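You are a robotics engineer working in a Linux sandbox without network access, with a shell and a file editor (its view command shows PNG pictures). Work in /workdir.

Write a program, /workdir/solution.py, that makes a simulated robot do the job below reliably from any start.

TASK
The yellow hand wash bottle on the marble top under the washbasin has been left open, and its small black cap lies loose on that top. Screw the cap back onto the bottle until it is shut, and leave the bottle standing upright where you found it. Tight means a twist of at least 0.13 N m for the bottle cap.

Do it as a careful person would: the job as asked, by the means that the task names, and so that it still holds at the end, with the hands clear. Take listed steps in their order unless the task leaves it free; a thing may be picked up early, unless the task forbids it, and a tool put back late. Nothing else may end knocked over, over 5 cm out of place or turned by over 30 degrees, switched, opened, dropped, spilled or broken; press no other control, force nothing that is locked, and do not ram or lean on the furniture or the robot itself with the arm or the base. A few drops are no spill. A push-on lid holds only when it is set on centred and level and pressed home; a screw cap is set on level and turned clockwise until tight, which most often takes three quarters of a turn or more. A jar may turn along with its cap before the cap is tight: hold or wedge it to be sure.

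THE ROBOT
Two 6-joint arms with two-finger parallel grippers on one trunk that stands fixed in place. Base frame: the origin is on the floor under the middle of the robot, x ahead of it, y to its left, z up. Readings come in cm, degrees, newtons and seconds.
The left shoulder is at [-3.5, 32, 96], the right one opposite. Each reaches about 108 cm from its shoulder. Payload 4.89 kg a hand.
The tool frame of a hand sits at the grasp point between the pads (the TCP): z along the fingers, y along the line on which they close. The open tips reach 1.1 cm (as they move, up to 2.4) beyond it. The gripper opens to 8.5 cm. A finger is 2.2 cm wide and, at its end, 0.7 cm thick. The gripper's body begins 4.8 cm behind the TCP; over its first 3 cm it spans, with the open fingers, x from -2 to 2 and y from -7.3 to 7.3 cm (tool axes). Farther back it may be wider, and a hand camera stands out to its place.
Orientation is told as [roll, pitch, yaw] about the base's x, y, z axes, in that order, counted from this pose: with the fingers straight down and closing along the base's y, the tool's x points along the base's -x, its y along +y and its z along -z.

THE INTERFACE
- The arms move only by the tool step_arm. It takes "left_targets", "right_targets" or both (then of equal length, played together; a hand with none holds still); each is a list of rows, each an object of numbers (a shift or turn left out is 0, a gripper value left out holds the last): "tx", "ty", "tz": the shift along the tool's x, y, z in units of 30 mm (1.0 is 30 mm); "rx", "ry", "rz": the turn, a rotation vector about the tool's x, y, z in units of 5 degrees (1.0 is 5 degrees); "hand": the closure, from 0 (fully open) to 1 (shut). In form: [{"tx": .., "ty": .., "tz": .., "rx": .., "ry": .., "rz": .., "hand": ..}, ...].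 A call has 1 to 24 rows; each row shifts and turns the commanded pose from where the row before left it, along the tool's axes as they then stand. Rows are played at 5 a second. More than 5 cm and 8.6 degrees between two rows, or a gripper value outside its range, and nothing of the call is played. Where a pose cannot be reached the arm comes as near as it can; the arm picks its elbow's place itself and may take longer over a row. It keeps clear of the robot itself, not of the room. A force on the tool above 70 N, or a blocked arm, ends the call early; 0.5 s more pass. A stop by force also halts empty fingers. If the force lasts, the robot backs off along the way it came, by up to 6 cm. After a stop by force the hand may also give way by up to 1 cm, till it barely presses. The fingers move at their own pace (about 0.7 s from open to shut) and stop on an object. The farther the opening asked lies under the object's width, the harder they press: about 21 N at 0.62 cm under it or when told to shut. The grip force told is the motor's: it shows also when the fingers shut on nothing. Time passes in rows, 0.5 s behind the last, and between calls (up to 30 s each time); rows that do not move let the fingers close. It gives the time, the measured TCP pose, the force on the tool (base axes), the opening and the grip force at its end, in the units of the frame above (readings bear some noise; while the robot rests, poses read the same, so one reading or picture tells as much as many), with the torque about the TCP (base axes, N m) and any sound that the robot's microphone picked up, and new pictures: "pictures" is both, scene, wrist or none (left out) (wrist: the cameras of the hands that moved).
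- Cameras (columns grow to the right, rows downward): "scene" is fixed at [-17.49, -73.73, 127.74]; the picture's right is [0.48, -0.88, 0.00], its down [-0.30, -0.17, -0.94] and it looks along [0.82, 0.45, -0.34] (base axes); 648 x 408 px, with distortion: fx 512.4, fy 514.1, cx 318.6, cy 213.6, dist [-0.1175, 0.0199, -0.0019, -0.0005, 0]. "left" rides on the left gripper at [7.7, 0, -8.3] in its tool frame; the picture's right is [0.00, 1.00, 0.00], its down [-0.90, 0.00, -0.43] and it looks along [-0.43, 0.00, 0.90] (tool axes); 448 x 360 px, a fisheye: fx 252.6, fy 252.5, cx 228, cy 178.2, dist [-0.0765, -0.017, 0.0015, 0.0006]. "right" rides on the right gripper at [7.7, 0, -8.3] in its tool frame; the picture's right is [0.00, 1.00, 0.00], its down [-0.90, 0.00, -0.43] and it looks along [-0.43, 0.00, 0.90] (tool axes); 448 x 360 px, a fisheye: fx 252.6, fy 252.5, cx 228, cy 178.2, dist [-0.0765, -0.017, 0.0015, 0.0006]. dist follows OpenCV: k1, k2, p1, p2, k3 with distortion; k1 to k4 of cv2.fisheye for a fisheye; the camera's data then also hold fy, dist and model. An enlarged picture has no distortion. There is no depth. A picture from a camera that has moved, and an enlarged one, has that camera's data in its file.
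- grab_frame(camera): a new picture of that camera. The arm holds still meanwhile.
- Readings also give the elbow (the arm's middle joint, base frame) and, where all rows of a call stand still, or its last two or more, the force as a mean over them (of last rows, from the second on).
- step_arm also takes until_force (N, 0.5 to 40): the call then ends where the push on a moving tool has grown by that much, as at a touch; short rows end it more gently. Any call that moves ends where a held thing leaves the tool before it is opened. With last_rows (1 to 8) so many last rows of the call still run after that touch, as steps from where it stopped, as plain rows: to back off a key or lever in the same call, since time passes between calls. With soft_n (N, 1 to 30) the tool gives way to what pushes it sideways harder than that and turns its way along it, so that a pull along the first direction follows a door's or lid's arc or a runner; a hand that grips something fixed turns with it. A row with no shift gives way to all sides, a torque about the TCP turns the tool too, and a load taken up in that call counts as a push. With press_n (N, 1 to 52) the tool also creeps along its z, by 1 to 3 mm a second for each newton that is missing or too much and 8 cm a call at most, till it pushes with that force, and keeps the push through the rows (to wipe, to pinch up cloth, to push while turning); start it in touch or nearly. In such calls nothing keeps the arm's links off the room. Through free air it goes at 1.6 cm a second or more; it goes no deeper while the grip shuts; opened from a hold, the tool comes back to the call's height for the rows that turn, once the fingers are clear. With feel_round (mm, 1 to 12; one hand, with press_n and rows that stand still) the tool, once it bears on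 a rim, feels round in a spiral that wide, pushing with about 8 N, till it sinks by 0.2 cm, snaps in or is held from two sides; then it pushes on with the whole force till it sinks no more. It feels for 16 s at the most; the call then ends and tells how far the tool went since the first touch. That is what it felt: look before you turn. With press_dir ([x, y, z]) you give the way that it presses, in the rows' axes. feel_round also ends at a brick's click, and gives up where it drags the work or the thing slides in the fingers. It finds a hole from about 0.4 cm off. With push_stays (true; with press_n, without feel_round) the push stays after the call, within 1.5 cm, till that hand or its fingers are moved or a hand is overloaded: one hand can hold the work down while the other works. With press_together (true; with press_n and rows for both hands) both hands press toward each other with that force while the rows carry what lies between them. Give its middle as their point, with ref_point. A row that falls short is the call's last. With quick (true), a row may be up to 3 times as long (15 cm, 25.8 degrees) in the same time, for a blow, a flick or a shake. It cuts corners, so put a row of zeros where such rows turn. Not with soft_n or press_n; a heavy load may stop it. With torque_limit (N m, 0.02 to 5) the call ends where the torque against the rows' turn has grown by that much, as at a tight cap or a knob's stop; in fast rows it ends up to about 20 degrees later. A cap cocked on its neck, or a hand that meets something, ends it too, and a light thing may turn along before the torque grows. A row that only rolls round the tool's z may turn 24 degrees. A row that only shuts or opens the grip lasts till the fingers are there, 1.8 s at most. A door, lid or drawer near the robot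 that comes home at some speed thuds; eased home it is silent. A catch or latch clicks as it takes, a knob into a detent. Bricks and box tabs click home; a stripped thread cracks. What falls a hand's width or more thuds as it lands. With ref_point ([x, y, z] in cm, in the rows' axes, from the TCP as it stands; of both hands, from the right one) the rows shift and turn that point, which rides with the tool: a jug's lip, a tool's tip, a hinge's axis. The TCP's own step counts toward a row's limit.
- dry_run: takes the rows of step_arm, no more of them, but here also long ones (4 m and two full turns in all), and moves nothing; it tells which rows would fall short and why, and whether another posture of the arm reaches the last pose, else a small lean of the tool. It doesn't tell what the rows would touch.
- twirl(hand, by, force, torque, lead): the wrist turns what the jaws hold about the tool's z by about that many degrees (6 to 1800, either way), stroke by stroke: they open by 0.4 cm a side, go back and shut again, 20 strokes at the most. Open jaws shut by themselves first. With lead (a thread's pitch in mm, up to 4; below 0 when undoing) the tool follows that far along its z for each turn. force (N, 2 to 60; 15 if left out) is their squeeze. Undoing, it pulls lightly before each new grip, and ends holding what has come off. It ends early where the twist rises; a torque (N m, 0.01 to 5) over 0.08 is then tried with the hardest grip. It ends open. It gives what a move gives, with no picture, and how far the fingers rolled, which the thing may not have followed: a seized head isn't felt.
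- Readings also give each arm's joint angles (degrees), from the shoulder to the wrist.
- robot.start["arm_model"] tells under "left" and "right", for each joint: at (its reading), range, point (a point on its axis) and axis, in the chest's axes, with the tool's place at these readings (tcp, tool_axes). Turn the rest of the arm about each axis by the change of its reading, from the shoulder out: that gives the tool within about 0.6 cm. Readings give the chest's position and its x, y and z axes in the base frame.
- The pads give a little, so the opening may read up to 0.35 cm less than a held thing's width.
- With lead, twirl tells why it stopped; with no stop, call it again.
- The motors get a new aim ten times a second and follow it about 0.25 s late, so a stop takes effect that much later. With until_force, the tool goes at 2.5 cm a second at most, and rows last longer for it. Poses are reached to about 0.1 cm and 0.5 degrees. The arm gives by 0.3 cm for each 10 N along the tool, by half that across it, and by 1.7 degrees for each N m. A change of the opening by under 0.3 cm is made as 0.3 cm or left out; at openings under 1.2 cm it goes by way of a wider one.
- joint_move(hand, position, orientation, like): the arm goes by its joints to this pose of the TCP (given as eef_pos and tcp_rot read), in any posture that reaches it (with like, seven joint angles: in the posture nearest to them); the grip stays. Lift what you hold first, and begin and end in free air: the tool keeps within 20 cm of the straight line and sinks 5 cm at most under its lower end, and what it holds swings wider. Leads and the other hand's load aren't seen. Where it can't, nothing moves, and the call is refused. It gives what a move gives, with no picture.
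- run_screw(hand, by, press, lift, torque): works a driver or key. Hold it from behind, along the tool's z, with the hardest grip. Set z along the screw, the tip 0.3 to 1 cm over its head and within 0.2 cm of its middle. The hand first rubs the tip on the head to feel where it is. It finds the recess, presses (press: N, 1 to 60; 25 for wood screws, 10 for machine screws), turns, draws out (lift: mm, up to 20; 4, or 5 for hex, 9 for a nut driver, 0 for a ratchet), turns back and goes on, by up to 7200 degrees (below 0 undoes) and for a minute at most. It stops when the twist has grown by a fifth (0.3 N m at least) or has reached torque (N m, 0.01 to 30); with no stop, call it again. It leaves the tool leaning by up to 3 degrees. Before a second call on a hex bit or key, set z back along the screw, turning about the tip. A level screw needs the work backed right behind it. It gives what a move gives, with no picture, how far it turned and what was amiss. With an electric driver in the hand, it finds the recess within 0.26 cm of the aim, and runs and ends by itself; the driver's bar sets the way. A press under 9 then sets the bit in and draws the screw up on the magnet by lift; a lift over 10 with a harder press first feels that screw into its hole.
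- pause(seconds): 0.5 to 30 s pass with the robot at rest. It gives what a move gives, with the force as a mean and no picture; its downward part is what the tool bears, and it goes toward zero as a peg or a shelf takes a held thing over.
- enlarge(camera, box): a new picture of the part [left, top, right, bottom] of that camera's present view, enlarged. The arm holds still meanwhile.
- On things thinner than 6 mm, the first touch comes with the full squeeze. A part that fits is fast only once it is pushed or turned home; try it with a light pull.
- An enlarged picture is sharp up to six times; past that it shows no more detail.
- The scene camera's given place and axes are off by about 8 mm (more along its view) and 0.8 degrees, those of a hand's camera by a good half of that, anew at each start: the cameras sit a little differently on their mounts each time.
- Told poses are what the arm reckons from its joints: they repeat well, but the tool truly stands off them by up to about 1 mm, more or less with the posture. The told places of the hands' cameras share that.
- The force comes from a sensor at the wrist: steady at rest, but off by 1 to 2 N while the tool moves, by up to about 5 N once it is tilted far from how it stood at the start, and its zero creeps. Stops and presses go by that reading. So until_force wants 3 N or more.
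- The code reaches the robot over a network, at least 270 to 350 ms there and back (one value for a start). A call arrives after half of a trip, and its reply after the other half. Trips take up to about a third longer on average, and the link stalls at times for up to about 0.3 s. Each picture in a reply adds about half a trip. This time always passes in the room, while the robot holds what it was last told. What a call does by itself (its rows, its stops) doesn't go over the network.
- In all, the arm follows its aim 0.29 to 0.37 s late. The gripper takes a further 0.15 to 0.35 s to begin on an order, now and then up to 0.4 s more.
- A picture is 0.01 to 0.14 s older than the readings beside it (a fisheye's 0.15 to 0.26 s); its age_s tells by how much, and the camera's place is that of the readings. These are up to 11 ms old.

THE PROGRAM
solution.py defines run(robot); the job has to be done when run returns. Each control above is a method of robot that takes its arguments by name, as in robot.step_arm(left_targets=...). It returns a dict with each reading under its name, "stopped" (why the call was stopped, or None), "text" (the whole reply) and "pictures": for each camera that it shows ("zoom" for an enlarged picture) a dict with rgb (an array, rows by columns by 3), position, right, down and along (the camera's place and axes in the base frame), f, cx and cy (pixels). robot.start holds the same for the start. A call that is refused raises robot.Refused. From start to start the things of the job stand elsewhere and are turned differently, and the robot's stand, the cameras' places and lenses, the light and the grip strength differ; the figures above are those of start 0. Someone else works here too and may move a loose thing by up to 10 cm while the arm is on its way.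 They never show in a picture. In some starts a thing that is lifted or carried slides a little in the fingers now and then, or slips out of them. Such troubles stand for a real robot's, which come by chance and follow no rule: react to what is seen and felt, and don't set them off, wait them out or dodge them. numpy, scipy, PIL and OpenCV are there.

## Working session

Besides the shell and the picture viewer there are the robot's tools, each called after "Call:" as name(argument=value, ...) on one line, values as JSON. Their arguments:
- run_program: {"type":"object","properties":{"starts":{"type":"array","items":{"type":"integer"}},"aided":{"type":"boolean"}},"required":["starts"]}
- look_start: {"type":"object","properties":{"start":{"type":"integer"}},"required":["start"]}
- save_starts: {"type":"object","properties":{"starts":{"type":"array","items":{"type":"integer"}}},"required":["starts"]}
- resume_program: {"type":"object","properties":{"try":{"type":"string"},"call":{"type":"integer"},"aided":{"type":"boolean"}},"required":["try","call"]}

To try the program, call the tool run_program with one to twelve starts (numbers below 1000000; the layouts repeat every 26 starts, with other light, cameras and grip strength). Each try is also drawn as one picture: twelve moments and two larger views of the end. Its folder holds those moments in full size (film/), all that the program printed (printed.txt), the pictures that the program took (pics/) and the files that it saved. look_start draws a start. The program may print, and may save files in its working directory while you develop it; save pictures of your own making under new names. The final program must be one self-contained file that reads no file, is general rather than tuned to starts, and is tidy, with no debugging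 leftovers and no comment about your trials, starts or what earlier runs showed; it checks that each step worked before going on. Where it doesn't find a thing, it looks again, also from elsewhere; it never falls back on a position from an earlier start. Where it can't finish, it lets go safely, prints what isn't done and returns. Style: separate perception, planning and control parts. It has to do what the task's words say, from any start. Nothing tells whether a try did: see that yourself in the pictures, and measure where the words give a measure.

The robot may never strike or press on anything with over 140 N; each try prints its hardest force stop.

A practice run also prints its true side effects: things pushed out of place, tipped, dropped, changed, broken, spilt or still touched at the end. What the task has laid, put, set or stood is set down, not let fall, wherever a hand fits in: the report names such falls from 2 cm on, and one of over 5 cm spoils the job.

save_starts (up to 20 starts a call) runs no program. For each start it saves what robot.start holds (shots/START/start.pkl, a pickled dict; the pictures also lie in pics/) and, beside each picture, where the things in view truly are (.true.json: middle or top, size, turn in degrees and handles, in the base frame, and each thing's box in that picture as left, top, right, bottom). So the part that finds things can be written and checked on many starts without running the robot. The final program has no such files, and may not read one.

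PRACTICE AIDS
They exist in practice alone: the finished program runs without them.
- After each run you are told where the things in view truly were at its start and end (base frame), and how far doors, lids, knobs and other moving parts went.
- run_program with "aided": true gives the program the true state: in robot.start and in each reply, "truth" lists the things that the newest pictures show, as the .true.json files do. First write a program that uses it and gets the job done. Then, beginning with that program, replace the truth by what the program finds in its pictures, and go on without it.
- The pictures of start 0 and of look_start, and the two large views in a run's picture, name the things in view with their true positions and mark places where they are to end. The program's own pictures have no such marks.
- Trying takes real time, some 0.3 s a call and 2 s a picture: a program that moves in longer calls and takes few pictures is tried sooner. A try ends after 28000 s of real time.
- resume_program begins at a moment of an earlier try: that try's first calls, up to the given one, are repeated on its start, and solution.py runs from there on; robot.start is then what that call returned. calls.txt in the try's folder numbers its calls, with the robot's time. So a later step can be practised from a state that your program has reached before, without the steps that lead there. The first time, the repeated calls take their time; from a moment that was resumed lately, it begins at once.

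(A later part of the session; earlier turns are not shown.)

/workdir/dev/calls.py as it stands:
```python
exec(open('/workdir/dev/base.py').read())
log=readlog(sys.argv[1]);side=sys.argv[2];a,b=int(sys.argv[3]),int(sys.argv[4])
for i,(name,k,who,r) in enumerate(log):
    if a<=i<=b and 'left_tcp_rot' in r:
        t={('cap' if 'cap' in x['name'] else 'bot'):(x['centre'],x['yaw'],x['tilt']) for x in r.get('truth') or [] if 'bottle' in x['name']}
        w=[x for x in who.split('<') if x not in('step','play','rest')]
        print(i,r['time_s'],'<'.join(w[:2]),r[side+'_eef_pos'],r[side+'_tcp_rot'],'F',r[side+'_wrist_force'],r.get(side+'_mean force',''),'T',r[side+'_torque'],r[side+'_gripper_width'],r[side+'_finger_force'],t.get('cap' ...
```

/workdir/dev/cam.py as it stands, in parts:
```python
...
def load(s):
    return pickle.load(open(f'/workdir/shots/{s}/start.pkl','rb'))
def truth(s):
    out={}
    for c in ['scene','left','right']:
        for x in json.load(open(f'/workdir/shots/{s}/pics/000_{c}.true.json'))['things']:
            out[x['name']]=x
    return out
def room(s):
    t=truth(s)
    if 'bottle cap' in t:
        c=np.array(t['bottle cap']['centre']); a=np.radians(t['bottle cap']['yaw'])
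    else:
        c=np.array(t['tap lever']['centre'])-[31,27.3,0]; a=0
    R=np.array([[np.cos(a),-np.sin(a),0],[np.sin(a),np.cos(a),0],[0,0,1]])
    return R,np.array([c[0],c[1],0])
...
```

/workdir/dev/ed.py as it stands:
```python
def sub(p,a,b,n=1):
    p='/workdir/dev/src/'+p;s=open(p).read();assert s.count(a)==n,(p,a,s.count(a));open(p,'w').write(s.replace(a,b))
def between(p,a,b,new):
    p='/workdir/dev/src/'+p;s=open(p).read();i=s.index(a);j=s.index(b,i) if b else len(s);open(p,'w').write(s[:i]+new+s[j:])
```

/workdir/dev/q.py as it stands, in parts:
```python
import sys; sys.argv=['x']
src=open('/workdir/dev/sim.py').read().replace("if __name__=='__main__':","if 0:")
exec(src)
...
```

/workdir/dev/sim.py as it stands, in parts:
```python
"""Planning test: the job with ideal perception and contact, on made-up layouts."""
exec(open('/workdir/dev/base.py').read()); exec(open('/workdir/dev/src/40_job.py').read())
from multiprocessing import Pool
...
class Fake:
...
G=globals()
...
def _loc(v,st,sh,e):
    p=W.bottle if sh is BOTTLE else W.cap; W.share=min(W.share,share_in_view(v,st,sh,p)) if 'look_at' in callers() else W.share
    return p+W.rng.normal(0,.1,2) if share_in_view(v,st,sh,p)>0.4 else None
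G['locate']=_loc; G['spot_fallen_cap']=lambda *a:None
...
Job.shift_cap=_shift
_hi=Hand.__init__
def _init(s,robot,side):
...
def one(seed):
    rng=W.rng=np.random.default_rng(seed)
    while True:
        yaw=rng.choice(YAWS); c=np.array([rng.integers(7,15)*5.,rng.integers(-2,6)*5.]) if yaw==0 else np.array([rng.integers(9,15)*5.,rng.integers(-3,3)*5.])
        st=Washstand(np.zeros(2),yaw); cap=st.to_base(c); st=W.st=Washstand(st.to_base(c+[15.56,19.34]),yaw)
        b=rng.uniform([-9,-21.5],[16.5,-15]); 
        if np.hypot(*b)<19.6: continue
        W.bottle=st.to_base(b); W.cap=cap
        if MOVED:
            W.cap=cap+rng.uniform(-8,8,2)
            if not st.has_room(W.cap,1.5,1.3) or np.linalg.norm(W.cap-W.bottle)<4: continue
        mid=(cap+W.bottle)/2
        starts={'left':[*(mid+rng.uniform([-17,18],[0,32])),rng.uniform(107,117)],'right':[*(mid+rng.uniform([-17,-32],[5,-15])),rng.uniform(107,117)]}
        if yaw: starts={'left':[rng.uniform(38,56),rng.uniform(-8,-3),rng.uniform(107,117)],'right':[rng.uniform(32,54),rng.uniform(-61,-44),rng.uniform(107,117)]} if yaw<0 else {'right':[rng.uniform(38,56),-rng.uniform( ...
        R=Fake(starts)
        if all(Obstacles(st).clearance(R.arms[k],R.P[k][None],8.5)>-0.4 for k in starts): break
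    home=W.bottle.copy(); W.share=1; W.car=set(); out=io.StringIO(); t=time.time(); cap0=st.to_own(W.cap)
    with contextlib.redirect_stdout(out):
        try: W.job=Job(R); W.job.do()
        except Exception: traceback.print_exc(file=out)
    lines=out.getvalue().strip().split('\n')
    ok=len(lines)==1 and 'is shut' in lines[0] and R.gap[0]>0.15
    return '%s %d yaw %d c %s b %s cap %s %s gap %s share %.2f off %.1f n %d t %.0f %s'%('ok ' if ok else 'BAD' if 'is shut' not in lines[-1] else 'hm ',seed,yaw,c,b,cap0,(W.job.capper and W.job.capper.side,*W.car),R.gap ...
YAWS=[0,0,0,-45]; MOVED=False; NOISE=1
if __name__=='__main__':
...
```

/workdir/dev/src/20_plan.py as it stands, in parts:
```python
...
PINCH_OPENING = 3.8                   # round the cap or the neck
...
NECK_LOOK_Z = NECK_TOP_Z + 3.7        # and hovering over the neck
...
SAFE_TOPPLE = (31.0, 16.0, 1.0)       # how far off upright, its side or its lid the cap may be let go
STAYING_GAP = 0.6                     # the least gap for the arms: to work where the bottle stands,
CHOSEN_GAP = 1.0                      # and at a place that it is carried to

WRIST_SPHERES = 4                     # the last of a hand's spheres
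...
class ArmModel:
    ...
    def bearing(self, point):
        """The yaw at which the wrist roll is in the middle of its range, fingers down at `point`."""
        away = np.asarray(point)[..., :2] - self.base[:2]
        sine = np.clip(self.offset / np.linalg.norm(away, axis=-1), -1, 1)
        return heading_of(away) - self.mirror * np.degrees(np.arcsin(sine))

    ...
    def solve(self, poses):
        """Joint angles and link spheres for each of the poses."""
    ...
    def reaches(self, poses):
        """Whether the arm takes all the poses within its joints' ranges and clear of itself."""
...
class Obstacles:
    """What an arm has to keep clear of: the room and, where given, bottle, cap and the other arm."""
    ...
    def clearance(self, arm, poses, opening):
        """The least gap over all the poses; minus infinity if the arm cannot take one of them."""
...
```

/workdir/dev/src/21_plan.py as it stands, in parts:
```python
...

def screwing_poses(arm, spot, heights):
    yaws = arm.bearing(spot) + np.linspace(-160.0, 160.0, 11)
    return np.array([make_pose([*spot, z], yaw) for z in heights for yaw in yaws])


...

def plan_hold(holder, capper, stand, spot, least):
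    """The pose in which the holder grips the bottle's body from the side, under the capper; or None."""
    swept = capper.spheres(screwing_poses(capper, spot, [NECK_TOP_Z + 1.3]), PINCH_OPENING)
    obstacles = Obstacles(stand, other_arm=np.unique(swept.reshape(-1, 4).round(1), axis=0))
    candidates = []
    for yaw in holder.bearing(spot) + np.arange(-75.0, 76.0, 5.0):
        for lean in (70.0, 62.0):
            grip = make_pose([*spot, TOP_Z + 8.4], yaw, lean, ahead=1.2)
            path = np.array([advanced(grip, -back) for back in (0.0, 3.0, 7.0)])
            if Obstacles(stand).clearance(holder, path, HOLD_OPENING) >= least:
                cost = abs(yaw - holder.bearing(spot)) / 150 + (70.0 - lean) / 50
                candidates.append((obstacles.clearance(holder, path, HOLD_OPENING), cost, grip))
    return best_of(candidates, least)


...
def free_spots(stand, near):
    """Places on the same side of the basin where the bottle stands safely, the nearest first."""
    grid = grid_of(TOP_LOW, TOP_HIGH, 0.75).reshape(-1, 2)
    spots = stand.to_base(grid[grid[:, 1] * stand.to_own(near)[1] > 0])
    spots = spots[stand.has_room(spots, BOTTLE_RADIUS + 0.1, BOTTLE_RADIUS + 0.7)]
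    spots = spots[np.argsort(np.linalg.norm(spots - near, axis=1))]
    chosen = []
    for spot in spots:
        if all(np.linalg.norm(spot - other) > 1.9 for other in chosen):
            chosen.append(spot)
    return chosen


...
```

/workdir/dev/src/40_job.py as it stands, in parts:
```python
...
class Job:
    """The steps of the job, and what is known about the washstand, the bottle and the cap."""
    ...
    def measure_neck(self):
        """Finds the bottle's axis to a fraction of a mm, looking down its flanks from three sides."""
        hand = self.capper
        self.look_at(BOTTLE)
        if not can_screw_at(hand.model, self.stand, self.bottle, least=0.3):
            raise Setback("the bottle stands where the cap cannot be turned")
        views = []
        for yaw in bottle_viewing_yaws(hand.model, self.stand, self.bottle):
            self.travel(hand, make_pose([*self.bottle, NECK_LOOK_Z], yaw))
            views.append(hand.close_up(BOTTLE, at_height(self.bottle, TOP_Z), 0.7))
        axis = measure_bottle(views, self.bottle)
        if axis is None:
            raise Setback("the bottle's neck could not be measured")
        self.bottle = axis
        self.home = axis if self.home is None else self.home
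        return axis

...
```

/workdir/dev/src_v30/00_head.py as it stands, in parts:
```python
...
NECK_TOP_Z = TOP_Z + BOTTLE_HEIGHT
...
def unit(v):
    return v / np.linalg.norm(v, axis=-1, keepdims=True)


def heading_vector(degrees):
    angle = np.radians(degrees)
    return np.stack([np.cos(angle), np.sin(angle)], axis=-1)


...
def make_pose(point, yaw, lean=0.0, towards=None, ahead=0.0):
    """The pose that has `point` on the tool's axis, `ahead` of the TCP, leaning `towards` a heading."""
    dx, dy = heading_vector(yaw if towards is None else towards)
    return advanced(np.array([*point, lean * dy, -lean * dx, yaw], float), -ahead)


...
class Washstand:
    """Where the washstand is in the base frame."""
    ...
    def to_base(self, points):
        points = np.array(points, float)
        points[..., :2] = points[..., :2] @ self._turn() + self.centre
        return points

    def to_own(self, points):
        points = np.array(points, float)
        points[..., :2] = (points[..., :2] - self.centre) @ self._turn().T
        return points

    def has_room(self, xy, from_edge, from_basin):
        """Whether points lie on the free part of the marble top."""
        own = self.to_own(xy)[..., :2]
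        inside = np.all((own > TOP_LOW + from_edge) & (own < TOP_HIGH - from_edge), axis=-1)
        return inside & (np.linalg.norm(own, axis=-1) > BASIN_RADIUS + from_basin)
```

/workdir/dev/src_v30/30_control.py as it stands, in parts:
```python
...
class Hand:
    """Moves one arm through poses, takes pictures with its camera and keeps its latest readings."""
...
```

```bash
cd /workdir; python - <<'E'
s=open('/workdir/dev/sim.py').read()
s=s.replace("""    while True:
        yaw=rng.choice""","""    while REAL:
        n=REAL[seed%len(REAL)]; (c,yaw),b=LAY[n]; d=load(n); st=Washstand(np.zeros(2),yaw); cap=np.array(c,float); c=np.array([n,0]); st=W.st=Washstand(cap+st.to_base([15.56,19.34]),yaw)
        W.bottle=np.array(b,float); W.cap=cap
        if MOVED:
            w=rng.integers(2); m=rng.uniform(3,10)*heading_vector(rng.uniform(0,360))
            if w: W.cap=cap+m
            else: W.bottle=W.bottle+m
            if not st.has_room(W.cap,1.5,1.3) or np.linalg.norm(W.cap-W.bottle)<4 or not (w or st.has_room(W.bottle,2.4,2.4)): continue
        b=st.to_own(W.bottle); R=Fake({k:d[k+'_eef_pos'] for k in ('left','right')}); break
    while not REAL:
        yaw=rng.choice""")
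s=s.replace("YAWS=[0,0,0,-45]; MOVED=False; NOISE=1","""YAWS=[0,0,0,-45]; MOVED=False; NOISE=1; REAL=[]
LAY={}
for n in range(26):
    t={}
    for k in range(n,104,26):
        if os.path.isdir('/workdir/shots/%d'%k): t.update(truth(k))
    c=(t['bottle cap']['centre'][:2],t['bottle cap']['yaw']) if 'bottle cap' in t else {14:((70,10),0),15:((65,25),0),24:((35,-5),0)}.get(n) or (room(n)[1][:2],0)
    LAY[n]=(c,t['hand wash bottle']['centre'][:2])""")
open('/workdir/dev/sim.py','w').write(s)
E
timeout 570 python dev/sim.py 0 78 "REAL=list(range(26))" 2>&1 | cut -c1-240 | sort -k6,6 -s | sed 's/cap \[-15.6 -19.3\]//'
```

```text
ok  0 yaw -45 c [0 0] b [ 12.6 -19.5]  ('right', 'r28', 'r20', 'r0') gap (0.7, 'travel<set_cap_on<fetch_and_set_cap') share 0.65 off 0.1 n 93 t 13 
ok  26 yaw -45 c [0 0] b [ 12.6 -19.5]  ('right', 'r28', 'r20', 'r0') gap (0.7, 'travel<set_cap_on<fetch_and_set_cap') share 0.60 off 0.5 n 93 t 10 
ok  52 yaw -45 c [0 0] b [ 12.6 -19.5]  ('right', 'r28', 'r20', 'r0') gap (0.7, 'travel<set_cap_on<fetch_and_set_cap') share 0.62 off 0.1 n 92 t 14 
ok  1 yaw 0 c [1 0] b [  0.7 -19.8]  ('left',) gap (0.7, 'travel<set_cap_on<fetch_and_set_cap') share 0.83 off 0.0 n 52 t 8 
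ok  27 yaw 0 c [1 0] b [  0.7 -19.8]  ('left',) gap (0.7, 'travel<set_cap_on<fetch_and_set_cap') share 0.83 off 0.0 n 51 t 7 
ok  53 yaw 0 c [1 0] b [  0.7 -19.8]  ('left',) gap (0.7, 'travel<set_cap_on<fetch_and_set_cap') share 0.56 off 0.0 n 51 t 8 
ok  10 yaw 0 c [10  0] b [  9.4 -18.2]  ('left', 'l28') gap (0.7, 'travel<set_cap_on<fetch_and_set_cap') share 0.88 off 0.1 n 77 t 12 
ok  36 yaw 0 c [10  0] b [  9.4 -18.2]  ('left', 'l28') gap (0.7, 'travel<set_cap_on<fetch_and_set_cap') share 0.88 off 0.1 n 77 t 10 
ok  62 yaw 0 c [10  0] b [  9.4 -18.2]  ('left', 'l28') gap (0.7, 'travel<set_cap_on<fetch_and_set_cap') share 0.88 off 0.1 n 78 t 11 
ok  11 yaw 0 c [11  0] b [ -7.6 -18.7]  ('left',) gap (0.7, 'travel<set_cap_on<fetch_and_set_cap') share 0.88 off 0.0 n 46 t 7 
ok  37 yaw 0 c [11  0] b [ -7.6 -18.7]  ('left',) gap (0.7, 'travel<set_cap_on<fetch_and_set_cap') share 0.88 off 0.0 n 46 t 6 
ok  63 yaw 0 c [11  0] b [ -7.6 -18.7]  ('left',) gap (0.7, 'travel<set_cap_on<fetch_and_set_cap') share 0.88 off 0.0 n 45 t 9 
ok  12 yaw 0 c [12  0] b [  0.2 -19.9]  ('left', 'l0') gap (0.6, 'travel<park<carry_bottle') share 0.88 off 0.4 n 67 t 10 
ok  38 yaw 0 c [12  0] b [  0.2 -19.9]  ('left', 'l0') gap (0.7, 'travel<set_cap_on<fetch_and_set_cap') share 0.88 off 0.7 n 70 t 9 
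ok  64 yaw 0 c [12  0] b [  0.2 -19.9]  ('left', 'l0') gap (0.5, 'travel<park<carry_bottle') share 0.83 off 0.4 n 67 t 13 
ok  13 yaw 0 c [13  0] b [ 16.3 -21. ]  ('left', 'l36', 'r28') gap (0.7, 'travel<set_cap_on<fetch_and_set_cap') share 0.88 off 0.5 n 87 t 16 
ok  39 yaw 0 c [13  0] b [ 16.3 -21. ]  ('left', 'l36') gap (0.4, 'carry_bottle<put_cap_on<close_bottle') share 0.88 off 0.2 n 82 t 12 
ok  65 yaw 0 c [13  0] b [ 16.3 -21. ]  ('left', 'l36', 'r28') gap (0.7, 'travel<set_cap_on<fetch_and_set_cap') share 0.88 off 0.6 n 87 t 19 
ok  14 yaw 0 c [14  0] b [ 10.8 -19.5]  ('left', 'l36', 'l28') gap (0.7, 'travel<set_cap_on<fetch_and_set_cap') share 0.88 off 0.2 n 79 t 11 
ok  40 yaw 0 c [14  0] b [ 10.8 -19.5]  ('left', 'l28') gap (0.7, 'travel<set_cap_on<fetch_and_set_cap') share 0.88 off 0.1 n 81 t 9 
ok  66 yaw 0 c [14  0] b [ 10.8 -19.5]  ('left', 'l36', 'l28') gap (0.7, 'travel<set_cap_on<fetch_and_set_cap') share 0.88 off 0.2 n 81 t 12 
ok  15 yaw 0 c [15  0] b [  1.3 -19.7]  ('left', 'l0') gap (0.7, 'travel<set_cap_on<fetch_and_set_cap') share 0.85 off 0.6 n 70 t 8 
ok  41 yaw 0 c [15  0] b [  1.3 -19.7]  ('left', 'l0') gap (0.7, 'travel<set_cap_on<fetch_and_set_cap') share 0.83 off 0.6 n 72 t 7 
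ok  67 yaw 0 c [15  0] b [  1.3 -19.7]  ('left', 'l0') gap (0.7, 'travel<set_cap_on<fetch_and_set_cap') share 0.83 off 0.3 n 72 t 10 
ok  16 yaw 0 c [16  0] b [ 15.9 -19.8]  ('left', 'l36') gap (0.7, 'travel<set_cap_on<fetch_and_set_cap') share 0.88 off 0.3 n 81 t 15 
ok  42 yaw 0 c [16  0] b [ 15.9 -19.8]  ('left', 'l36') gap (0.7, 'travel<set_cap_on<fetch_and_set_cap') share 0.88 off 0.1 n 80 t 12 
ok  68 yaw 0 c [16  0] b [ 15.9 -19.8]  ('left', 'l36') gap (0.7, 'travel<set_cap_on<fetch_and_set_cap') share 0.88 off 0.2 n 79 t 12 
ok  17 yaw 0 c [17  0] b [ -8.4 -20.5]  ('left',) gap (0.7, 'travel<sight_cap<calibrate') share 0.88 off 0.0 n 43 t 6 
ok  43 yaw 0 c [17  0] b [ -8.4 -20.5]  ('left',) gap (0.7, 'travel<set_cap_on<fetch_and_set_cap') share 0.88 off 0.0 n 43 t 6 
ok  69 yaw 0 c [17  0] b [ -8.4 -20.5]  ('left',) gap (0.7, 'travel<set_cap_on<fetch_and_set_cap') share 0.88 off 0.0 n 43 t 8 
ok  18 yaw -45 c [18  0] b [ 14.1 -18.7]  ('right', 'r28', 'r0') gap (0.7, 'travel<set_cap_on<fetch_and_set_cap') share 0.58 off 0.2 n 95 t 11 
ok  44 yaw -45 c [18  0] b [ 14.1 -18.7]  ('right', 'r28', 'r20', 'r0') gap (0.7, 'travel<set_cap_on<fetch_and_set_cap') share 0.62 off 0.0 n 96 t 9 
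ok  70 yaw -45 c [18  0] b [ 14.1 -18.7]  ('right', 'r28', 'r0') gap (0.7, 'travel<set_cap_on<fetch_and_set_cap') share 0.60 off 0.1 n 95 t 11 
ok  19 yaw 0 c [19  0] b [ -2.3 -20.3]  ('left',) gap (0.8, 'travel<set_cap_on<fetch_and_set_cap') share 0.88 off 0.0 n 51 t 8 
ok  45 yaw 0 c [19  0] b [ -2.3 -20.3]  ('left',) gap (0.7, 'travel<set_cap_on<fetch_and_set_cap') share 0.83 off 0.0 n 51 t 7 
ok  71 yaw 0 c [19  0] b [ -2.3 -20.3]  ('left',) gap (0.7, 'travel<set_cap_on<fetch_and_set_cap') share 0.88 off 0.0 n 51 t 7 
ok  2 yaw 0 c [2 0] b [  1.3 -20.5]  ('left', 'l12') gap (0.8, 'travel<set_cap_on<fetch_and_set_cap') share 0.88 off 0.1 n 72 t 11 
ok  28 yaw 0 c [2 0] b [  1.3 -20.5]  ('left', 'l20') gap (0.8, 'travel<set_cap_on<fetch_and_set_cap') share 0.88 off 0.2 n 75 t 9 
ok  54 yaw 0 c [2 0] b [  1.3 -20.5]  ('left', 'l20') gap (0.8, 'travel<set_cap_on<fetch_and_set_cap') share 0.88 off 0.1 n 74 t 11 
ok  20 yaw 0 c [20  0] b [ -1.6 -20.8]  ('left',) gap (0.7, 'travel<set_cap_on<fetch_and_set_cap') share 0.88 off 0.0 n 49 t 9 
ok  46 yaw 0 c [20  0] b [ -1.6 -20.8]  ('left',) gap (0.7, 'travel<set_cap_on<fetch_and_set_cap') share 0.83 off 0.0 n 50 t 11 
ok  72 yaw 0 c [20  0] b [ -1.6 -20.8]  ('left',) gap (0.7, 'travel<set_cap_on<fetch_and_set_cap') share 0.83 off 0.0 n 49 t 10 
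ok  21 yaw 0 c [21  0] b [ -5.8 -20.8]  ('left',) gap (0.8, 'travel<set_cap_on<fetch_and_set_cap') share 0.88 off 0.0 n 47 t 6 
ok  47 yaw 0 c [21  0] b [ -5.8 -20.8]  ('left',) gap (0.8, 'travel<set_cap_on<fetch_and_set_cap') share 0.81 off 0.0 n 47 t 7 
ok  73 yaw 0 c [21  0] b [ -5.8 -20.8]  ('left',) gap (0.8, 'travel<set_cap_on<fetch_and_set_cap') share 0.85 off 0.0 n 48 t 7 
ok  22 yaw 0 c [22  0] b [ 14.6 -20.5]  ('left', 'r28') gap (0.7, 'travel<set_cap_on<fetch_and_set_cap') share 0.88 off 0.1 n 88 t 12 
ok  48 yaw 0 c [22  0] b [ 14.6 -20.5]  ('left', 'r36') gap (0.7, 'travel<set_cap_on<fetch_and_set_cap') share 0.88 off 0.2 n 88 t 13 
ok  74 yaw 0 c [22  0] b [ 14.6 -20.5]  ('left', 'r28') gap (0.7, 'travel<set_cap_on<fetch_and_set_cap') share 0.88 off 0.1 n 87 t 13 
ok  23 yaw 0 c [23  0] b [ -9.9 -20.5]  ('left', 'l0') gap (0.7, 'travel<set_cap_on<fetch_and_set_cap') share 0.88 off 0.2 n 69 t 13 
ok  49 yaw 0 c [23  0] b [ -9.9 -20.5]  ('left', 'l0') gap (0.6, 'travel<sight_cap<calibrate') share 0.88 off 0.1 n 69 t 16 
ok  75 yaw 0 c [23  0] b [ -9.9 -20.5]  ('left', 'l0') gap (0.6, 'travel<sight_cap<calibrate') share 0.88 off 0.1 n 68 t 15 
ok  24 yaw 0 c [24  0] b [  6.8 -20.7]  ('left', 'l28', 'l20') gap (0.6, 'travel<park<carry_bottle') share 0.88 off 0.1 n 79 t 11 
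ok  50 yaw 0 c [24  0] b [  6.8 -20.7]  ('left', 'l28', 'l20') gap (0.7, 'travel<park<carry_bottle') share 0.88 off 0.1 n 79 t 14 
ok  76 yaw 0 c [24  0] b [  6.8 -20.7]  ('left', 'l28', 'l20') gap (0.7, 'travel<park<carry_bottle') share 0.88 off 0.3 n 79 t 15 
ok  25 yaw 0 c [25  0] b [ 15.4 -21.6]  ('left', 'l28') gap (0.6, 'screw_home<tighten<close_bottle') share 0.88 off 0.2 n 79 t 11 
ok  51 yaw 0 c [25  0] b [ 15.4 -21.6]  ('left', 'l28') gap (0.5, 'screw_home<tighten<close_bottle') share 0.88 off 0.2 n 80 t 16 
ok  77 yaw 0 c [25  0] b [ 15.4 -21.6]  ('left', 'l28') gap (0.7, 'travel<set_cap_on<fetch_and_set_cap') share 0.88 off 0.3 n 79 t 12 
ok  3 yaw 0 c [3 0] b [  2.7 -20.4]  ('left', 'l28', 'l20') gap (0.8, 'travel<set_cap_on<fetch_and_set_cap') share 0.83 off 0.2 n 72 t 12 
ok  29 yaw 0 c [3 0] b [  2.7 -20.4]  ('left', 'l28', 'l20') gap (0.7, 'travel<set_cap_on<fetch_and_set_cap') share 0.88 off 0.1 n 74 t 9 
BAD 55 yaw 0 c [3 0] b [  2.7 -20.4]  ('left', 'l20') gap (1.3, 'travel<sight_cap<calibrate') share 0.54 off 0.2 n 123 t 143 ['Setback: no way was found to bring cap and bottle together.', 'Setback: the bottle stands where 
ok  4 yaw 0 c [4 0] b [ -0.4 -20.7]  ('left',) gap (0.7, 'travel<set_cap_on<fetch_and_set_cap') share 0.81 off 0.0 n 51 t 9 
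ok  30 yaw 0 c [4 0] b [ -0.4 -20.7]  ('left',) gap (0.7, 'travel<set_cap_on<fetch_and_set_cap') share 0.85 off 0.0 n 50 t 6 
ok  56 yaw 0 c [4 0] b [ -0.4 -20.7]  ('left',) gap (0.7, 'travel<set_cap_on<fetch_and_set_cap') share 0.88 off 0.0 n 50 t 8 
ok  5 yaw 0 c [5 0] b [  5.7 -19. ]  ('left', 'l20') gap (0.7, 'travel<set_cap_on<fetch_and_set_cap') share 0.79 off 0.4 n 75 t 14 
ok  31 yaw 0 c [5 0] b [  5.7 -19. ]  ('left', 'l20') gap (0.6, 'screw_home<tighten<close_bottle') share 0.73 off 0.2 n 74 t 12 
ok  57 yaw 0 c [5 0] b [  5.7 -19. ]  ('left', 'l20') gap (0.7, 'screw_home<tighten<close_bottle') share 0.88 off 0.5 n 76 t 16 
ok  6 yaw -45 c [6 0] b [ -5.9 -19.3]  ('right', 'r0') gap (0.8, 'travel<set_cap_on<fetch_and_set_cap') share 0.85 off 0.1 n 67 t 7 
ok  32 yaw -45 c [6 0] b [ -5.9 -19.3]  ('right', 'r0') gap (0.8, 'travel<set_cap_on<fetch_and_set_cap') share 0.88 off 0.6 n 69 t 6 
ok  58 yaw -45 c [6 0] b [ -5.9 -19.3]  ('right', 'r0') gap (0.8, 'travel<set_cap_on<fetch_and_set_cap') share 0.88 off 0.5 n 69 t 8 
ok  7 yaw -45 c [7 0] b [ 15.6 -21.4]  ('right', 'r20', 'r0') gap (0.7, 'travel<set_cap_on<fetch_and_set_cap') share 0.81 off 0.2 n 94 t 9 
ok  33 yaw -45 c [7 0] b [ 15.6 -21.4]  ('right', 'r20', 'r0') gap (0.7, 'travel<set_cap_on<fetch_and_set_cap') share 0.62 off 0.1 n 94 t 8 
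ok  59 yaw -45 c [7 0] b [ 15.6 -21.4]  ('right', 'r20', 'r0') gap (0.7, 'travel<set_cap_on<fetch_and_set_cap') share 0.62 off 0.1 n 94 t 10 
ok  8 yaw 0 c [8 0] b [ -1.5 -20.6]  ('left',) gap (0.7, 'travel<set_cap_on<fetch_and_set_cap') share 0.79 off 0.0 n 51 t 7 
ok  34 yaw 0 c [8 0] b [ -1.5 -20.6]  ('left',) gap (0.7, 'travel<set_cap_on<fetch_and_set_cap') share 0.85 off 0.0 n 50 t 6 
ok  60 yaw 0 c [8 0] b [ -1.5 -20.6]  ('left',) gap (0.7, 'travel<set_cap_on<fetch_and_set_cap') share 0.83 off 0.0 n 51 t 8 
ok  9 yaw 0 c [9 0] b [  8.1 -20.8]  ('left', 'l20') gap (0.7, 'travel<set_cap_on<fetch_and_set_cap') share 0.88 off 0.2 n 78 t 12 
ok  35 yaw 0 c [9 0] b [  8.1 -20.8]  ('left', 'l20') gap (0.7, 'travel<set_cap_on<fetch_and_set_cap') share 0.88 off 0.2 n 78 t 11 
ok  61 yaw 0 c [9 0] b [  8.1 -20.8]  ('left', 'l20') gap (0.7, 'travel<set_cap_on<fetch_and_set_cap') share 0.88 off 0.1 n 79 t 13 
```

```bash
cd /workdir; cat > /tmp/q.py <<'E'
import sys; sys.argv=['x']
__name__='x'
exec(open('/workdir/dev/sim.py').read())
REAL=list(range(26))
_pw=plan_work
def pw(arms,st,b,c,f):
    r=_pw(arms,st,b,c,f); A=arms['left']
    print('plan',b.round(2),r and (r.capper,r.capping_spot.round(2)),'min elbow %.1f'%A.solve(screwing_poses(A,b,(NECK_TOP_Z + 1.3, NECK_LOOK_Z + 0.5)))[0][:,2].min(),file=sys.stderr)
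    return r
G['plan_work']=pw
np.set_printoptions(precision=2)
print(one(55)); print(LAY[3])
E
timeout 500 python /tmp/q.py 2>&1 | head -40
```

```text
plan [84.75 -7.34] ('left', array([75.62, -7.27])) min elbow 0.0
plan [83.46 -6.11] ('left', array([78.85, -6.39])) min elbow 0.0
plan [78.92 -6.47] ('left', array([78.85, -6.39])) min elbow 17.5
plan [79.11 -6.47] ('left', array([78.85, -6.39])) min elbow 16.0
plan [79.15 -6.61] ('left', array([78.85, -6.39])) min elbow 14.9
plan [79.11 -6.33] ('left', array([78.85, -6.39])) min elbow 16.7
plan [79.2  -6.36] ('left', array([78.85, -6.39])) min elbow 15.9
plan [79.19 -6.44] ('left', array([78.85, -6.39])) min elbow 15.5
plan [79.02 -6.59] ('left', array([78.85, -6.39])) min elbow 16.1
plan [79.02 -6.59] ('left', array([78.85, -6.39])) min elbow 16.1
plan [78.82 -6.47] ('left', array([78.82, -6.47])) min elbow 18.2
plan [79.09 -6.64] ('left', array([78.85, -6.39])) min elbow 15.2
plan [78.82 -6.45] ('left', array([78.82, -6.45])) min elbow 18.3
plan [79.03 -6.51] ('left', array([78.85, -6.39])) min elbow 16.4
plan [79.03 -6.51] ('left', array([78.85, -6.39])) min elbow 16.4
plan [78.97 -6.48] ('left', array([78.85, -6.39])) min elbow 17.0
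plan [78.85 -6.35] ('left', array([78.85, -6.35])) min elbow 18.6
plan [78.94 -6.4 ] ('left', array([78.85, -6.39])) min elbow 17.6
plan [78.94 -6.4 ] ('left', array([78.85, -6.39])) min elbow 17.6
plan [78.96 -6.62] ('left', array([78.85, -6.39])) min elbow 16.4
plan [79.01 -6.41] ('left', array([78.85, -6.39])) min elbow 17.1
plan [79.17 -6.28] ('left', array([78.85, -6.39])) min elbow 16.5
plan [79.04 -6.49] ('left', array([78.85, -6.39])) min elbow 16.4
plan [78.94 -6.48] ('left', array([78.85, -6.39])) min elbow 17.2
plan [79.17 -6.45] ('left', array([78.85, -6.39])) min elbow 15.6
plan [78.94 -6.6 ] ('left', array([78.85, -6.39])) min elbow 16.7
plan [79.04 -6.59] ('left', array([78.85, -6.39])) min elbow 15.9
plan [79.04 -6.59] ('left', array([78.85, -6.39])) min elbow 15.9
plan [79.09 -6.43] ('left', array([78.85, -6.39])) min elbow 16.3
plan [78.92 -6.55] ('left', array([78.85, -6.39])) min elbow 17.1
plan [78.8  -6.54] ('left', array([78.85, -6.39])) min elbow 18.0
plan [78.84 -6.4 ] ('left', array([78.84, -6.4 ])) min elbow 18.3
plan [78.96 -6.55] ('left', array([78.85, -6.39])) min elbow 16.8
plan [78.96 -6.55] ('left', array([78.85, -6.39])) min elbow 16.8
plan [79.02 -6.62] ('left', array([78.85, -6.39])) min elbow 16.0
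plan [79.15 -6.36] ('left', array([78.85, -6.39])) min elbow 16.2
plan [79.08 -6.69] ('left', array([78.85, -6.39])) min elbow 15.0
plan [79.22 -6.44] ('left', array([78.85, -6.39])) min elbow 15.2
plan [78.9  -6.46] ('left', array([78.85, -6.39])) min elbow 17.6
plan [79.08 -6.63] ('left', array([78.85, -6.39])) min elbow 15.4
```

```bash
cd /workdir; grep -n "least=0.3\|STAYING_GAP\|CHOSEN_GAP" dev/src/*.py; cat > /tmp/e.py <<'E'
exec(open('/workdir/dev/ed.py').read())
sub('20_plan.py','''STAYING_GAP = 0.6                     # the least gap for the arms: to work where the bottle stands,
CHOSEN_GAP = 1.0                      # and at a place that it is carried to
''','''WORKING_GAP = 0.3                     # the least gap for the arms: to go on with the work,
STAYING_GAP = 0.6                     # to begin it where the bottle stands,
CHOSEN_GAP = 1.0                      # and at a place that it is carried to
''')
between('21_plan.py','def screwing_poses(','def plan_hold(','''def screwing_poses(arm, spot, heights=(NECK_TOP_Z + 1.3, NECK_LOOK_Z + 0.5)):
    yaws = arm.bearing(spot) + np.linspace(-160.0, 160.0, 11)
    return np.array([make_pose([*spot, z], yaw) for z in heights for yaw in yaws])


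def can_screw_at(arm, stand, spot, least):
    """Whether the arm can turn the cap there with this gap to the room; a wider gap asks for spare reach too."""
    beyond = spot + 1.5 * (least - WORKING_GAP) * unit(spot - arm.base[:2])
    gap = Obstacles(stand).clearance(arm, screwing_poses(arm, spot), PINCH_OPENING)
    return gap >= least and arm.reaches(screwing_poses(arm, beyond))


''')
sub('21_plan.py','''    """Places on the same side of the basin where the bottle stands safely, the nearest first."""''','''    """Other places on the same side of the basin where the bottle stands safely, the nearest first."""''')
sub('21_plan.py','''    chosen = []
    for spot in spots:
        if all(np.linalg.norm(spot - other) > 1.9 for other in chosen):
''','''    chosen = []
    for spot in spots:
        if all(np.linalg.norm(spot - other) > 1.9 for other in [near, *chosen]):
''')
sub('40_job.py','least=0.3)','WORKING_GAP)',2)
E
python /tmp/e.py; awk 'length>120' dev/src/*.py
python - <<'E'
s=open('/workdir/dev/sim.py').read()
s=s.replace("_hi=Hand.__init__","""_hl=Job.haul
def _haul(j,h,t): _hl(j,h,t); W.bottle=W.bottle+W.rng.normal(0,.15*NOISE,2)
Job.haul=_haul
_hi=Hand.__init__""")
s=s.replace("p+W.rng.normal(0,.1,2) if","p+W.rng.normal(0,.15 if W.job.capper and W.job.capper.cap_sightings else .4,2) if")
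open('/workdir/dev/sim.py','w').write(s)
E
(python dev/sim.py 0 390 "REAL=list(range(26))" > /tmp/sim_real.txt 2>&1 &); sh dev/build.sh
```

```text
dev/src/20_plan.py:13:STAYING_GAP = 0.6                     # the least gap for the arms: to work where the bottle stands,
dev/src/20_plan.py:14:CHOSEN_GAP = 1.0                      # and at a place that it is carried to
dev/src/21_plan.py:163:        least = STAYING_GAP if spot is bottle else CHOSEN_GAP
dev/src/21_plan.py:175:        if not can_screw_at(arm, stand, spot, STAYING_GAP if spot is bottle else CHOSEN_GAP):
dev/src/40_job.py:341:        if not can_screw_at(hand.model, self.stand, self.bottle, least=0.3):
dev/src/40_job.py:407:        if not can_screw_at(capper.model, self.stand, self.bottle, STAYING_GAP):
dev/src/40_job.py:443:        hold = plan_hold(holder.model, capper.model, self.stand, self.bottle, least=0.3)
1891 solution.py
```

Call:
run_program(starts=[48,39,29], aided=true)

```text
start 48: the program ran to its end; ended at 364 s after 159 calls; force stops 0; side effects: none; picture: runs/033_start48/film.png
truly, at the start (base frame, cm): hand wash bottle middle [95.2, -6.2, 85.0], turned -73.0 degrees; bottle cap middle [65.0, -5.0, 77.3], turned 0.0 degrees; tap lever middle [96.0, 22.3, 107.1], turned to 0.0 degrees (shut 0.0, open 48.0); temperature knob middle [97.0, 22.3, 112.2], turned to 0.0 degrees (shut -45.0, open 45.0)
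truly, at the end (base frame, cm): hand wash bottle middle [95.4, -6.2, 85.0], turned -70.0 degrees
truly, parts that move: tap lever turns from 0 (shut) to 48 (open) degrees: 0 at the start, 0 to 0 on the way, 0 at the end; temperature knob turns from -45 (shut) to 45 (open) degrees: 0 at the start, 0 to 0 on the way, 0 at the end
      TRUTH 1 3.3 tle [95.2, -6.2, 85.0] -73.0 0
      TRUTH 1 3.3 cap [65.0, -5.0, 77.3] 0.0 0
  2 plan_work left [ 15.3 -18.9] [ -3.  -20.9]
  17 fit_mount cap [64.99 -5.09] mount [ 0.   -0.13  0.56  0.07  0.18  0.02] 0.007
      TRUTH 41 89.7 tle [77.4, -6.6, 85.0] -71.0 0
  46 plan_work left [ -2.9 -21. ] [ -2.9 -21. ]
  58 fit_mount cap [64.99 -5.09] mount [ 0.21  0.02  0.72  0.45 -0.33 -0.17] 0.01
  72 measure_bottle [77.341 -6.676] [77.4 -6.6]
  84 measure_held_cap [ 0.12 -0.03  2.57] z -15.29
      INHAND 89 187.0 cap [0.1  0.06 1.73 0.  ] ['set_cap_on', 'fetch_and_set_cap']
  90 measure_held_cap [ 0.16 -0.03  2.39] z 1.24
  99 measure_held_cap [ 0.15 -0.02  2.42] z 0.05
  106 measure_held_cap [ 0.13 -0.07  2.42] z -0.77
      TRUTH 122 277.0 tle [77.5, -6.4, 85.0] -70.0 0
      TRUTH 122 277.0 cap [77.5, -6.4, 93.0] 12.0 0
      STOP 122 the twist at the wrist rose to the torque asked for
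  128 final_twist 0.23 turned 339 grips 35.3 36.0
The bottle is shut and stands at its place.
calls 160 time 363.3

start 39: the program ran to its end; ended at 350 s after 153 calls; force stops 0; side effects: none; picture: runs/033_start39/film.png
truly, at the start (base frame, cm): hand wash bottle middle [66.9, -6.7, 85.0], turned -101.0 degrees; tap lever middle [66.0, 22.3, 107.1], turned to 0.0 degrees (shut 0.0, open 48.0); bottle cap middle [35.0, -5.0, 77.3], turned 0.0 degrees; hand towel middle [62.5, -41.0, 69.5], its own corners [[63.2, -53.4, 56.5], [64.5, -29.0, 57.1], [61.7, -29.6, 58.4], [61.2, -53.3, 59.1]], 7% lying open
truly, at the end (base frame, cm): hand wash bottle middle [66.6, -6.4, 85.0], turned -104.0 degrees; soap pump middle [58.8, -67.0, 91.9], slid to -0.0 (shut 0.0, open 1.3); basin plug middle [46.0, -63.0, 78.1], turned 0.0 degrees; soap dispenser middle [61.0, -67.0, 83.0], turned 0.0 degrees; bar of soap middle [33.0, -67.0, 79.0], turned -90.0 degrees
truly, parts that move: tap lever turns from 0 (shut) to 48 (open) degrees: 0 at the start, 0 to 0 on the way, 0 at the end; soap pump slides from 0 (shut) to 13 (open) mm: -0 at the start, -0 to -0 on the way, -0 at the end
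      TRUTH 1 4.4 tle [66.9, -6.7, 85.0] -101.0 0
      TRUTH 1 4.4 cap [35.0, -5.0, 77.3] 0.0 0
  2 plan_work left [ 16.6 -19.4] [ -5.2 -20.2]
  7 glance ['cap', 'bottle'] [66.958 -6.1  ] [34.671 -4.727]
  17 fit_mount cap [34.97 -4.99] mount [ 0.24 -0.21  0.42  0.13  0.13  0.03] 0.003
  48 plan_work left [ -3.7 -20.9] [ -3.7 -20.9]
  60 fit_mount cap [34.97 -4.99] mount [ 0.33 -0.24  0.39  0.05 -0.02  0.04] 0.016
  74 measure_bottle [46.598 -6.472] [46.6 -6.5]
  86 measure_held_cap [0.04 0.01 2.54] z -15.23
  91 measure_held_cap [ 0.04 -0.    2.51] z 1.10
  97 measure_held_cap [0.04 0.01 2.53] z -0.80
      TRUTH 98 209.8 tle [46.4, -6.4, 85.0] -105.0 0
      TRUTH 98 209.8 cap [46.4, -6.4, 93.3] 5.0 0
      STOP 117 the twist at the wrist rose to the torque asked for
  123 final_twist 0.25 turned 339 grips 38.0 37.4
The bottle is shut and stands at its place.
calls 154 time 349.5

start 29: the program ran to its end; ended at 321 s after 140 calls; force stops 0; side effects: none; picture: runs/033_start29/film.png
truly, at the start (base frame, cm): hand wash bottle middle [83.3, -6.1, 85.0], turned -24.0 degrees; bottle cap middle [65.0, -5.0, 77.3], turned 0.0 degrees; tap lever middle [96.0, 22.3, 107.1], turned to 0.0 degrees (shut 0.0, open 48.0); temperature knob middle [97.0, 22.3, 112.2], turned to 0.0 degrees (shut -45.0, open 45.0)
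truly, at the end (base frame, cm): hand wash bottle middle [83.4, -6.1, 85.0], turned -24.0 degrees
truly, parts that move: tap lever turns from 0 (shut) to 48 (open) degrees: 0 at the start, 0 to 0 on the way, 0 at the end; temperature knob turns from -45 (shut) to 45 (open) degrees: 0 at the start, 0 to 0 on the way, 0 at the end; vanity drawer slides from 0 (shut) to 300 (open) mm: 0 at the start, 0 to 0 on the way, 0 at the end
      TRUTH 1 3.2 tle [83.3, -6.1, 85.0] -24.0 0
      TRUTH 1 3.2 cap [65.0, -5.0, 77.3] 0.0 0
  2 plan_work left [  2.8 -20.3] [ -3.7 -20.9]
  17 fit_mount cap [65.02 -4.9 ] mount [-0.21 -0.02  0.35 -0.01 -0.16 -0.03] 0.007
  40 plan_work left [ -3.8 -20.9] [ -3.8 -20.9]
  52 fit_mount cap [65.02 -4.9 ] mount [-0.38  0.06  0.36  0.15  0.17 -0.01] 0.009
  66 measure_bottle [76.422 -6.466] [76.4 -6.6]
  78 measure_held_cap [0.17 0.02 2.7 ] z -15.29
  83 measure_held_cap [0.17 0.04 2.71] z 1.09
  91 measure_held_cap [0.15 0.03 2.71] z -0.84
      STOP 108 the twist at the wrist rose to the torque asked for
  114 final_twist 0.25 turned 341 grips 34.5 34.7
The bottle is shut and stands at its place.
calls 141 time 321.3
```

View /workdir/runs/033_start48/film.png

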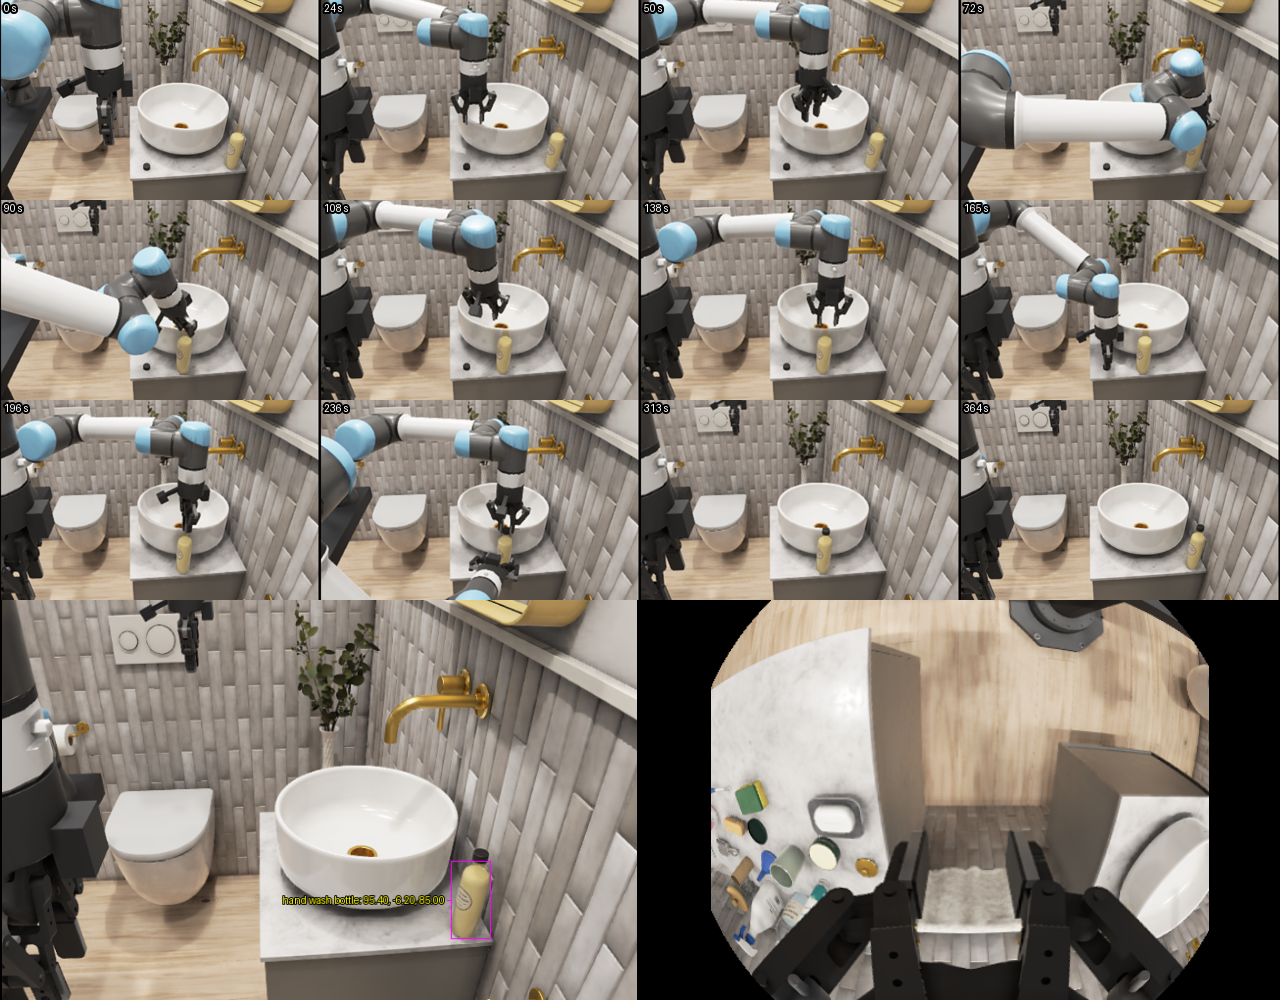

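```bash
cd /workdir; wc -l /tmp/sim_real.txt; grep -v "^ok" /tmp/sim_real.txt | cut -c1-420; python dev/calls.py 033_start48 right 20 44 | cut -c1-250
```

```text
81 /tmp/sim_real.txt
21 49.6 move<travel [45.98, -41.96, 112.98] [0.0, 0.0, 0.0] F [0.3, 1.2, 0.7]  T [-0.14, 0.06, 0.02] 8.53 0.0 ([65.0, -5.0, 77.3], 0.0, 0) ([95.2, -6.2, 85.0], -73.0, 0) 
22 51.0 picture<look_at [45.97, -41.96, 112.98] [-0.1, 0.0, 0.0] F [0.0, 1.0, 0.6] [0.1, 1.06, 0.65] T [-0.12, 0.02, 0.02] 8.53 0.1 ([65.0, -5.0, 77.3], 0.0, 0) ([95.2, -6.2, 85.0], -73.0, 0) 
24 58.1 move<travel [45.97, -41.95, 112.98] [0.0, 0.0, 0.0] F [0.6, 0.7, 0.0]  T [-0.09, 0.09, 0.02] 8.53 0.0 None ([95.2, -6.2, 85.0], -73.0, 0) 
25 59.9 set_opening<carry_bottle [45.98, -41.96, 112.98] [-0.1, 0.0, 0.0] F [0.7, 0.8, 0.0] [0.77, 0.68, -0.07] T [-0.09, 0.11, 0.02] 3.77 0.1 None ([95.2, -6.2, 85.0], -73.0, 0) 
26 65.2 move<travel [93.39, -7.7, 97.37] [0.0, -27.8, 33.6] F [0.2, 0.8, 1.0]  T [-0.12, 0.08, 0.0] 3.77 0.1 ([65.0, -5.0, 77.3], 0.0, 0) ([95.2, -6.2, 85.0], -73.0, 0) 
27 66.6 picture<check_bottle [93.4, -7.74, 97.39] [0.0, -28.0, 33.6] F [-0.2, 0.8, 0.5] [-0.16, 0.76, 0.5] T [-0.11, 0.02, -0.03] 3.77 0.1 ([65.0, -5.0, 77.3], 0.0, 0) ([95.2, -6.2, 85.0], -73.0, 0) 
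29 70.0 feel<carry_bottle [94.97, -6.76, 93.9] [0.0, -27.9, 33.6] F [0.1, 1.0, 1.1]  T [-0.14, 0.09, 0.0] 3.77 0.1 ([65.0, -5.0, 77.3], 0.0, 0) ([95.2, -6.2, 85.0], -73.0, 0) 
30 71.8 set_opening<grip [94.96, -6.64, 93.94] [0.1, -28.0, 33.6] F [-0.1, 1.6, 1.0] [-0.05, 1.33, 0.89] T [-0.11, 0.1, 0.0] 2.0 36.1 ([65.0, -5.0, 77.3], 0.0, 0) ([95.3, -6.3, 85.0], -73.0, 1) 
31 73.2 move<haul [94.93, -6.71, 94.74] [0.0, -28.0, 33.6] F [-0.1, 0.4, 1.0]  T [-0.04, 0.13, 0.01] 2.03 0.2 ([65.0, -5.0, 77.3], 0.0, 0) ([95.2, -6.4, 85.0], -71.0, 1) 
32 74.8 move<haul [93.55, -6.77, 94.77] [-0.2, -28.1, 33.7] F [1.1, 0.5, -0.3]  T [-0.04, -0.03, 0.04] 1.97 36.3 ([65.0, -5.0, 77.3], 0.0, 0) ([93.9, -6.5, 85.0], -71.0, 1) 
33 76.6 move<haul [90.77, -6.8, 94.77] [-0.1, -28.0, 33.6] F [0.4, 0.5, 0.2]  T [-0.06, -0.06, 0.0] 1.97 35.6 ([65.0, -5.0, 77.3], 0.0, 0) ([91.2, -6.5, 85.0], -71.0, 1) 
34 78.3 move<haul [87.99, -6.83, 94.77] [-0.1, -28.1, 33.6] F [0.8, 0.5, 0.3]  T [-0.05, -0.08, 0.02] 1.97 36.1 ([65.0, -5.0, 77.3], 0.0, 0) ([88.4, -6.5, 85.0], -71.0, 1) 
35 80.1 move<haul [85.18, -6.88, 94.77] [-0.1, -28.2, 33.7] F [1.8, 0.9, 0.2]  T [-0.05, -0.01, 0.03] 1.97 36.0 ([65.0, -5.0, 77.3], 0.0, 0) ([85.7, -6.5, 85.0], -71.0, 1) 
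36 81.9 move<haul [82.36, -6.91, 94.76] [-0.2, -28.1, 33.7] F [1.7, 0.5, -0.3]  T [-0.08, 0.08, 0.06] 1.97 36.1 ([65.0, -5.0, 77.3], 0.0, 0) ([82.8, -6.6, 85.0], -71.0, 1) 
37 83.7 move<haul [79.58, -7.08, 94.78] [-0.1, -28.1, 33.6] F [1.0, 0.0, 0.3]  T [-0.04, 0.01, 0.04] 1.97 35.7 ([65.0, -5.0, 77.3], 0.0, 0) ([80.1, -6.7, 85.0], -71.0, 1) 
38 85.4 move<haul [76.77, -7.07, 94.77] [-0.1, -28.0, 33.6] F [0.3, 1.0, 0.4]  T [-0.2, -0.01, -0.03] 1.97 35.8 ([65.0, -5.0, 77.3], 0.0, 0) ([77.2, -6.7, 85.0], -71.0, 1) 
39 86.6 move<haul [76.77, -7.06, 94.77] [-0.2, -28.0, 33.7] F [0.2, 1.0, 0.9] [0.14, 0.96, 0.72] T [-0.22, -0.03, -0.04] 1.97 35.9 ([65.0, -5.0, 77.3], 0.0, 0) ([77.2, -6.7, 85.0], -71.0, 1) 
40 88.1 feel<haul [76.78, -7.06, 94.77] [-0.1, -28.0, 33.6] F [0.2, 1.2, 1.4]  T [-0.17, -0.01, -0.04] 1.97 36.1 ([65.0, -5.0, 77.3], 0.0, 0) ([77.2, -6.7, 85.0], -71.0, 1) stopped in row 3 (right hand):
41 89.7 set_opening<back_off [76.78, -7.07, 94.77] [-0.1, -28.0, 33.6] F [-0.3, 1.1, 1.0] [-0.28, 1.21, 1.05] T [-0.14, 0.03, -0.05] 3.83 0.1 ([65.0, -5.0, 77.3], 0.0, 0) ([77.4, -6.6, 85.0], -71.0, 0) 
42 91.5 move<back_off [75.16, -8.1, 98.27] [-0.1, -28.0, 33.6] F [0.5, 1.0, 0.4]  T [-0.09, 0.12, -0.01] 3.83 0.1 ([65.0, -5.0, 77.3], 0.0, 0) ([77.4, -6.6, 85.0], -71.0, 0) 
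43 96.0 move<travel [45.98, -41.98, 113.02] [0.1, -0.2, 0.1] F [-0.1, 0.4, 1.2]  T [-0.06, 0.0, 0.0] 3.83 0.0 None ([77.4, -6.6, 85.0], -71.0, 0) 
44 101.5 move<travel [46.0, -41.97, 113.05] [0.0, -0.1, 0.1] F [-0.2, 0.4, 0.3]  T [-0.04, 0.01, 0.01] 3.83 0.0 ([65.0, -5.0, 77.3], 0.0, 0) ([77.4, -6.6, 85.0], -71.0, 0) 
```

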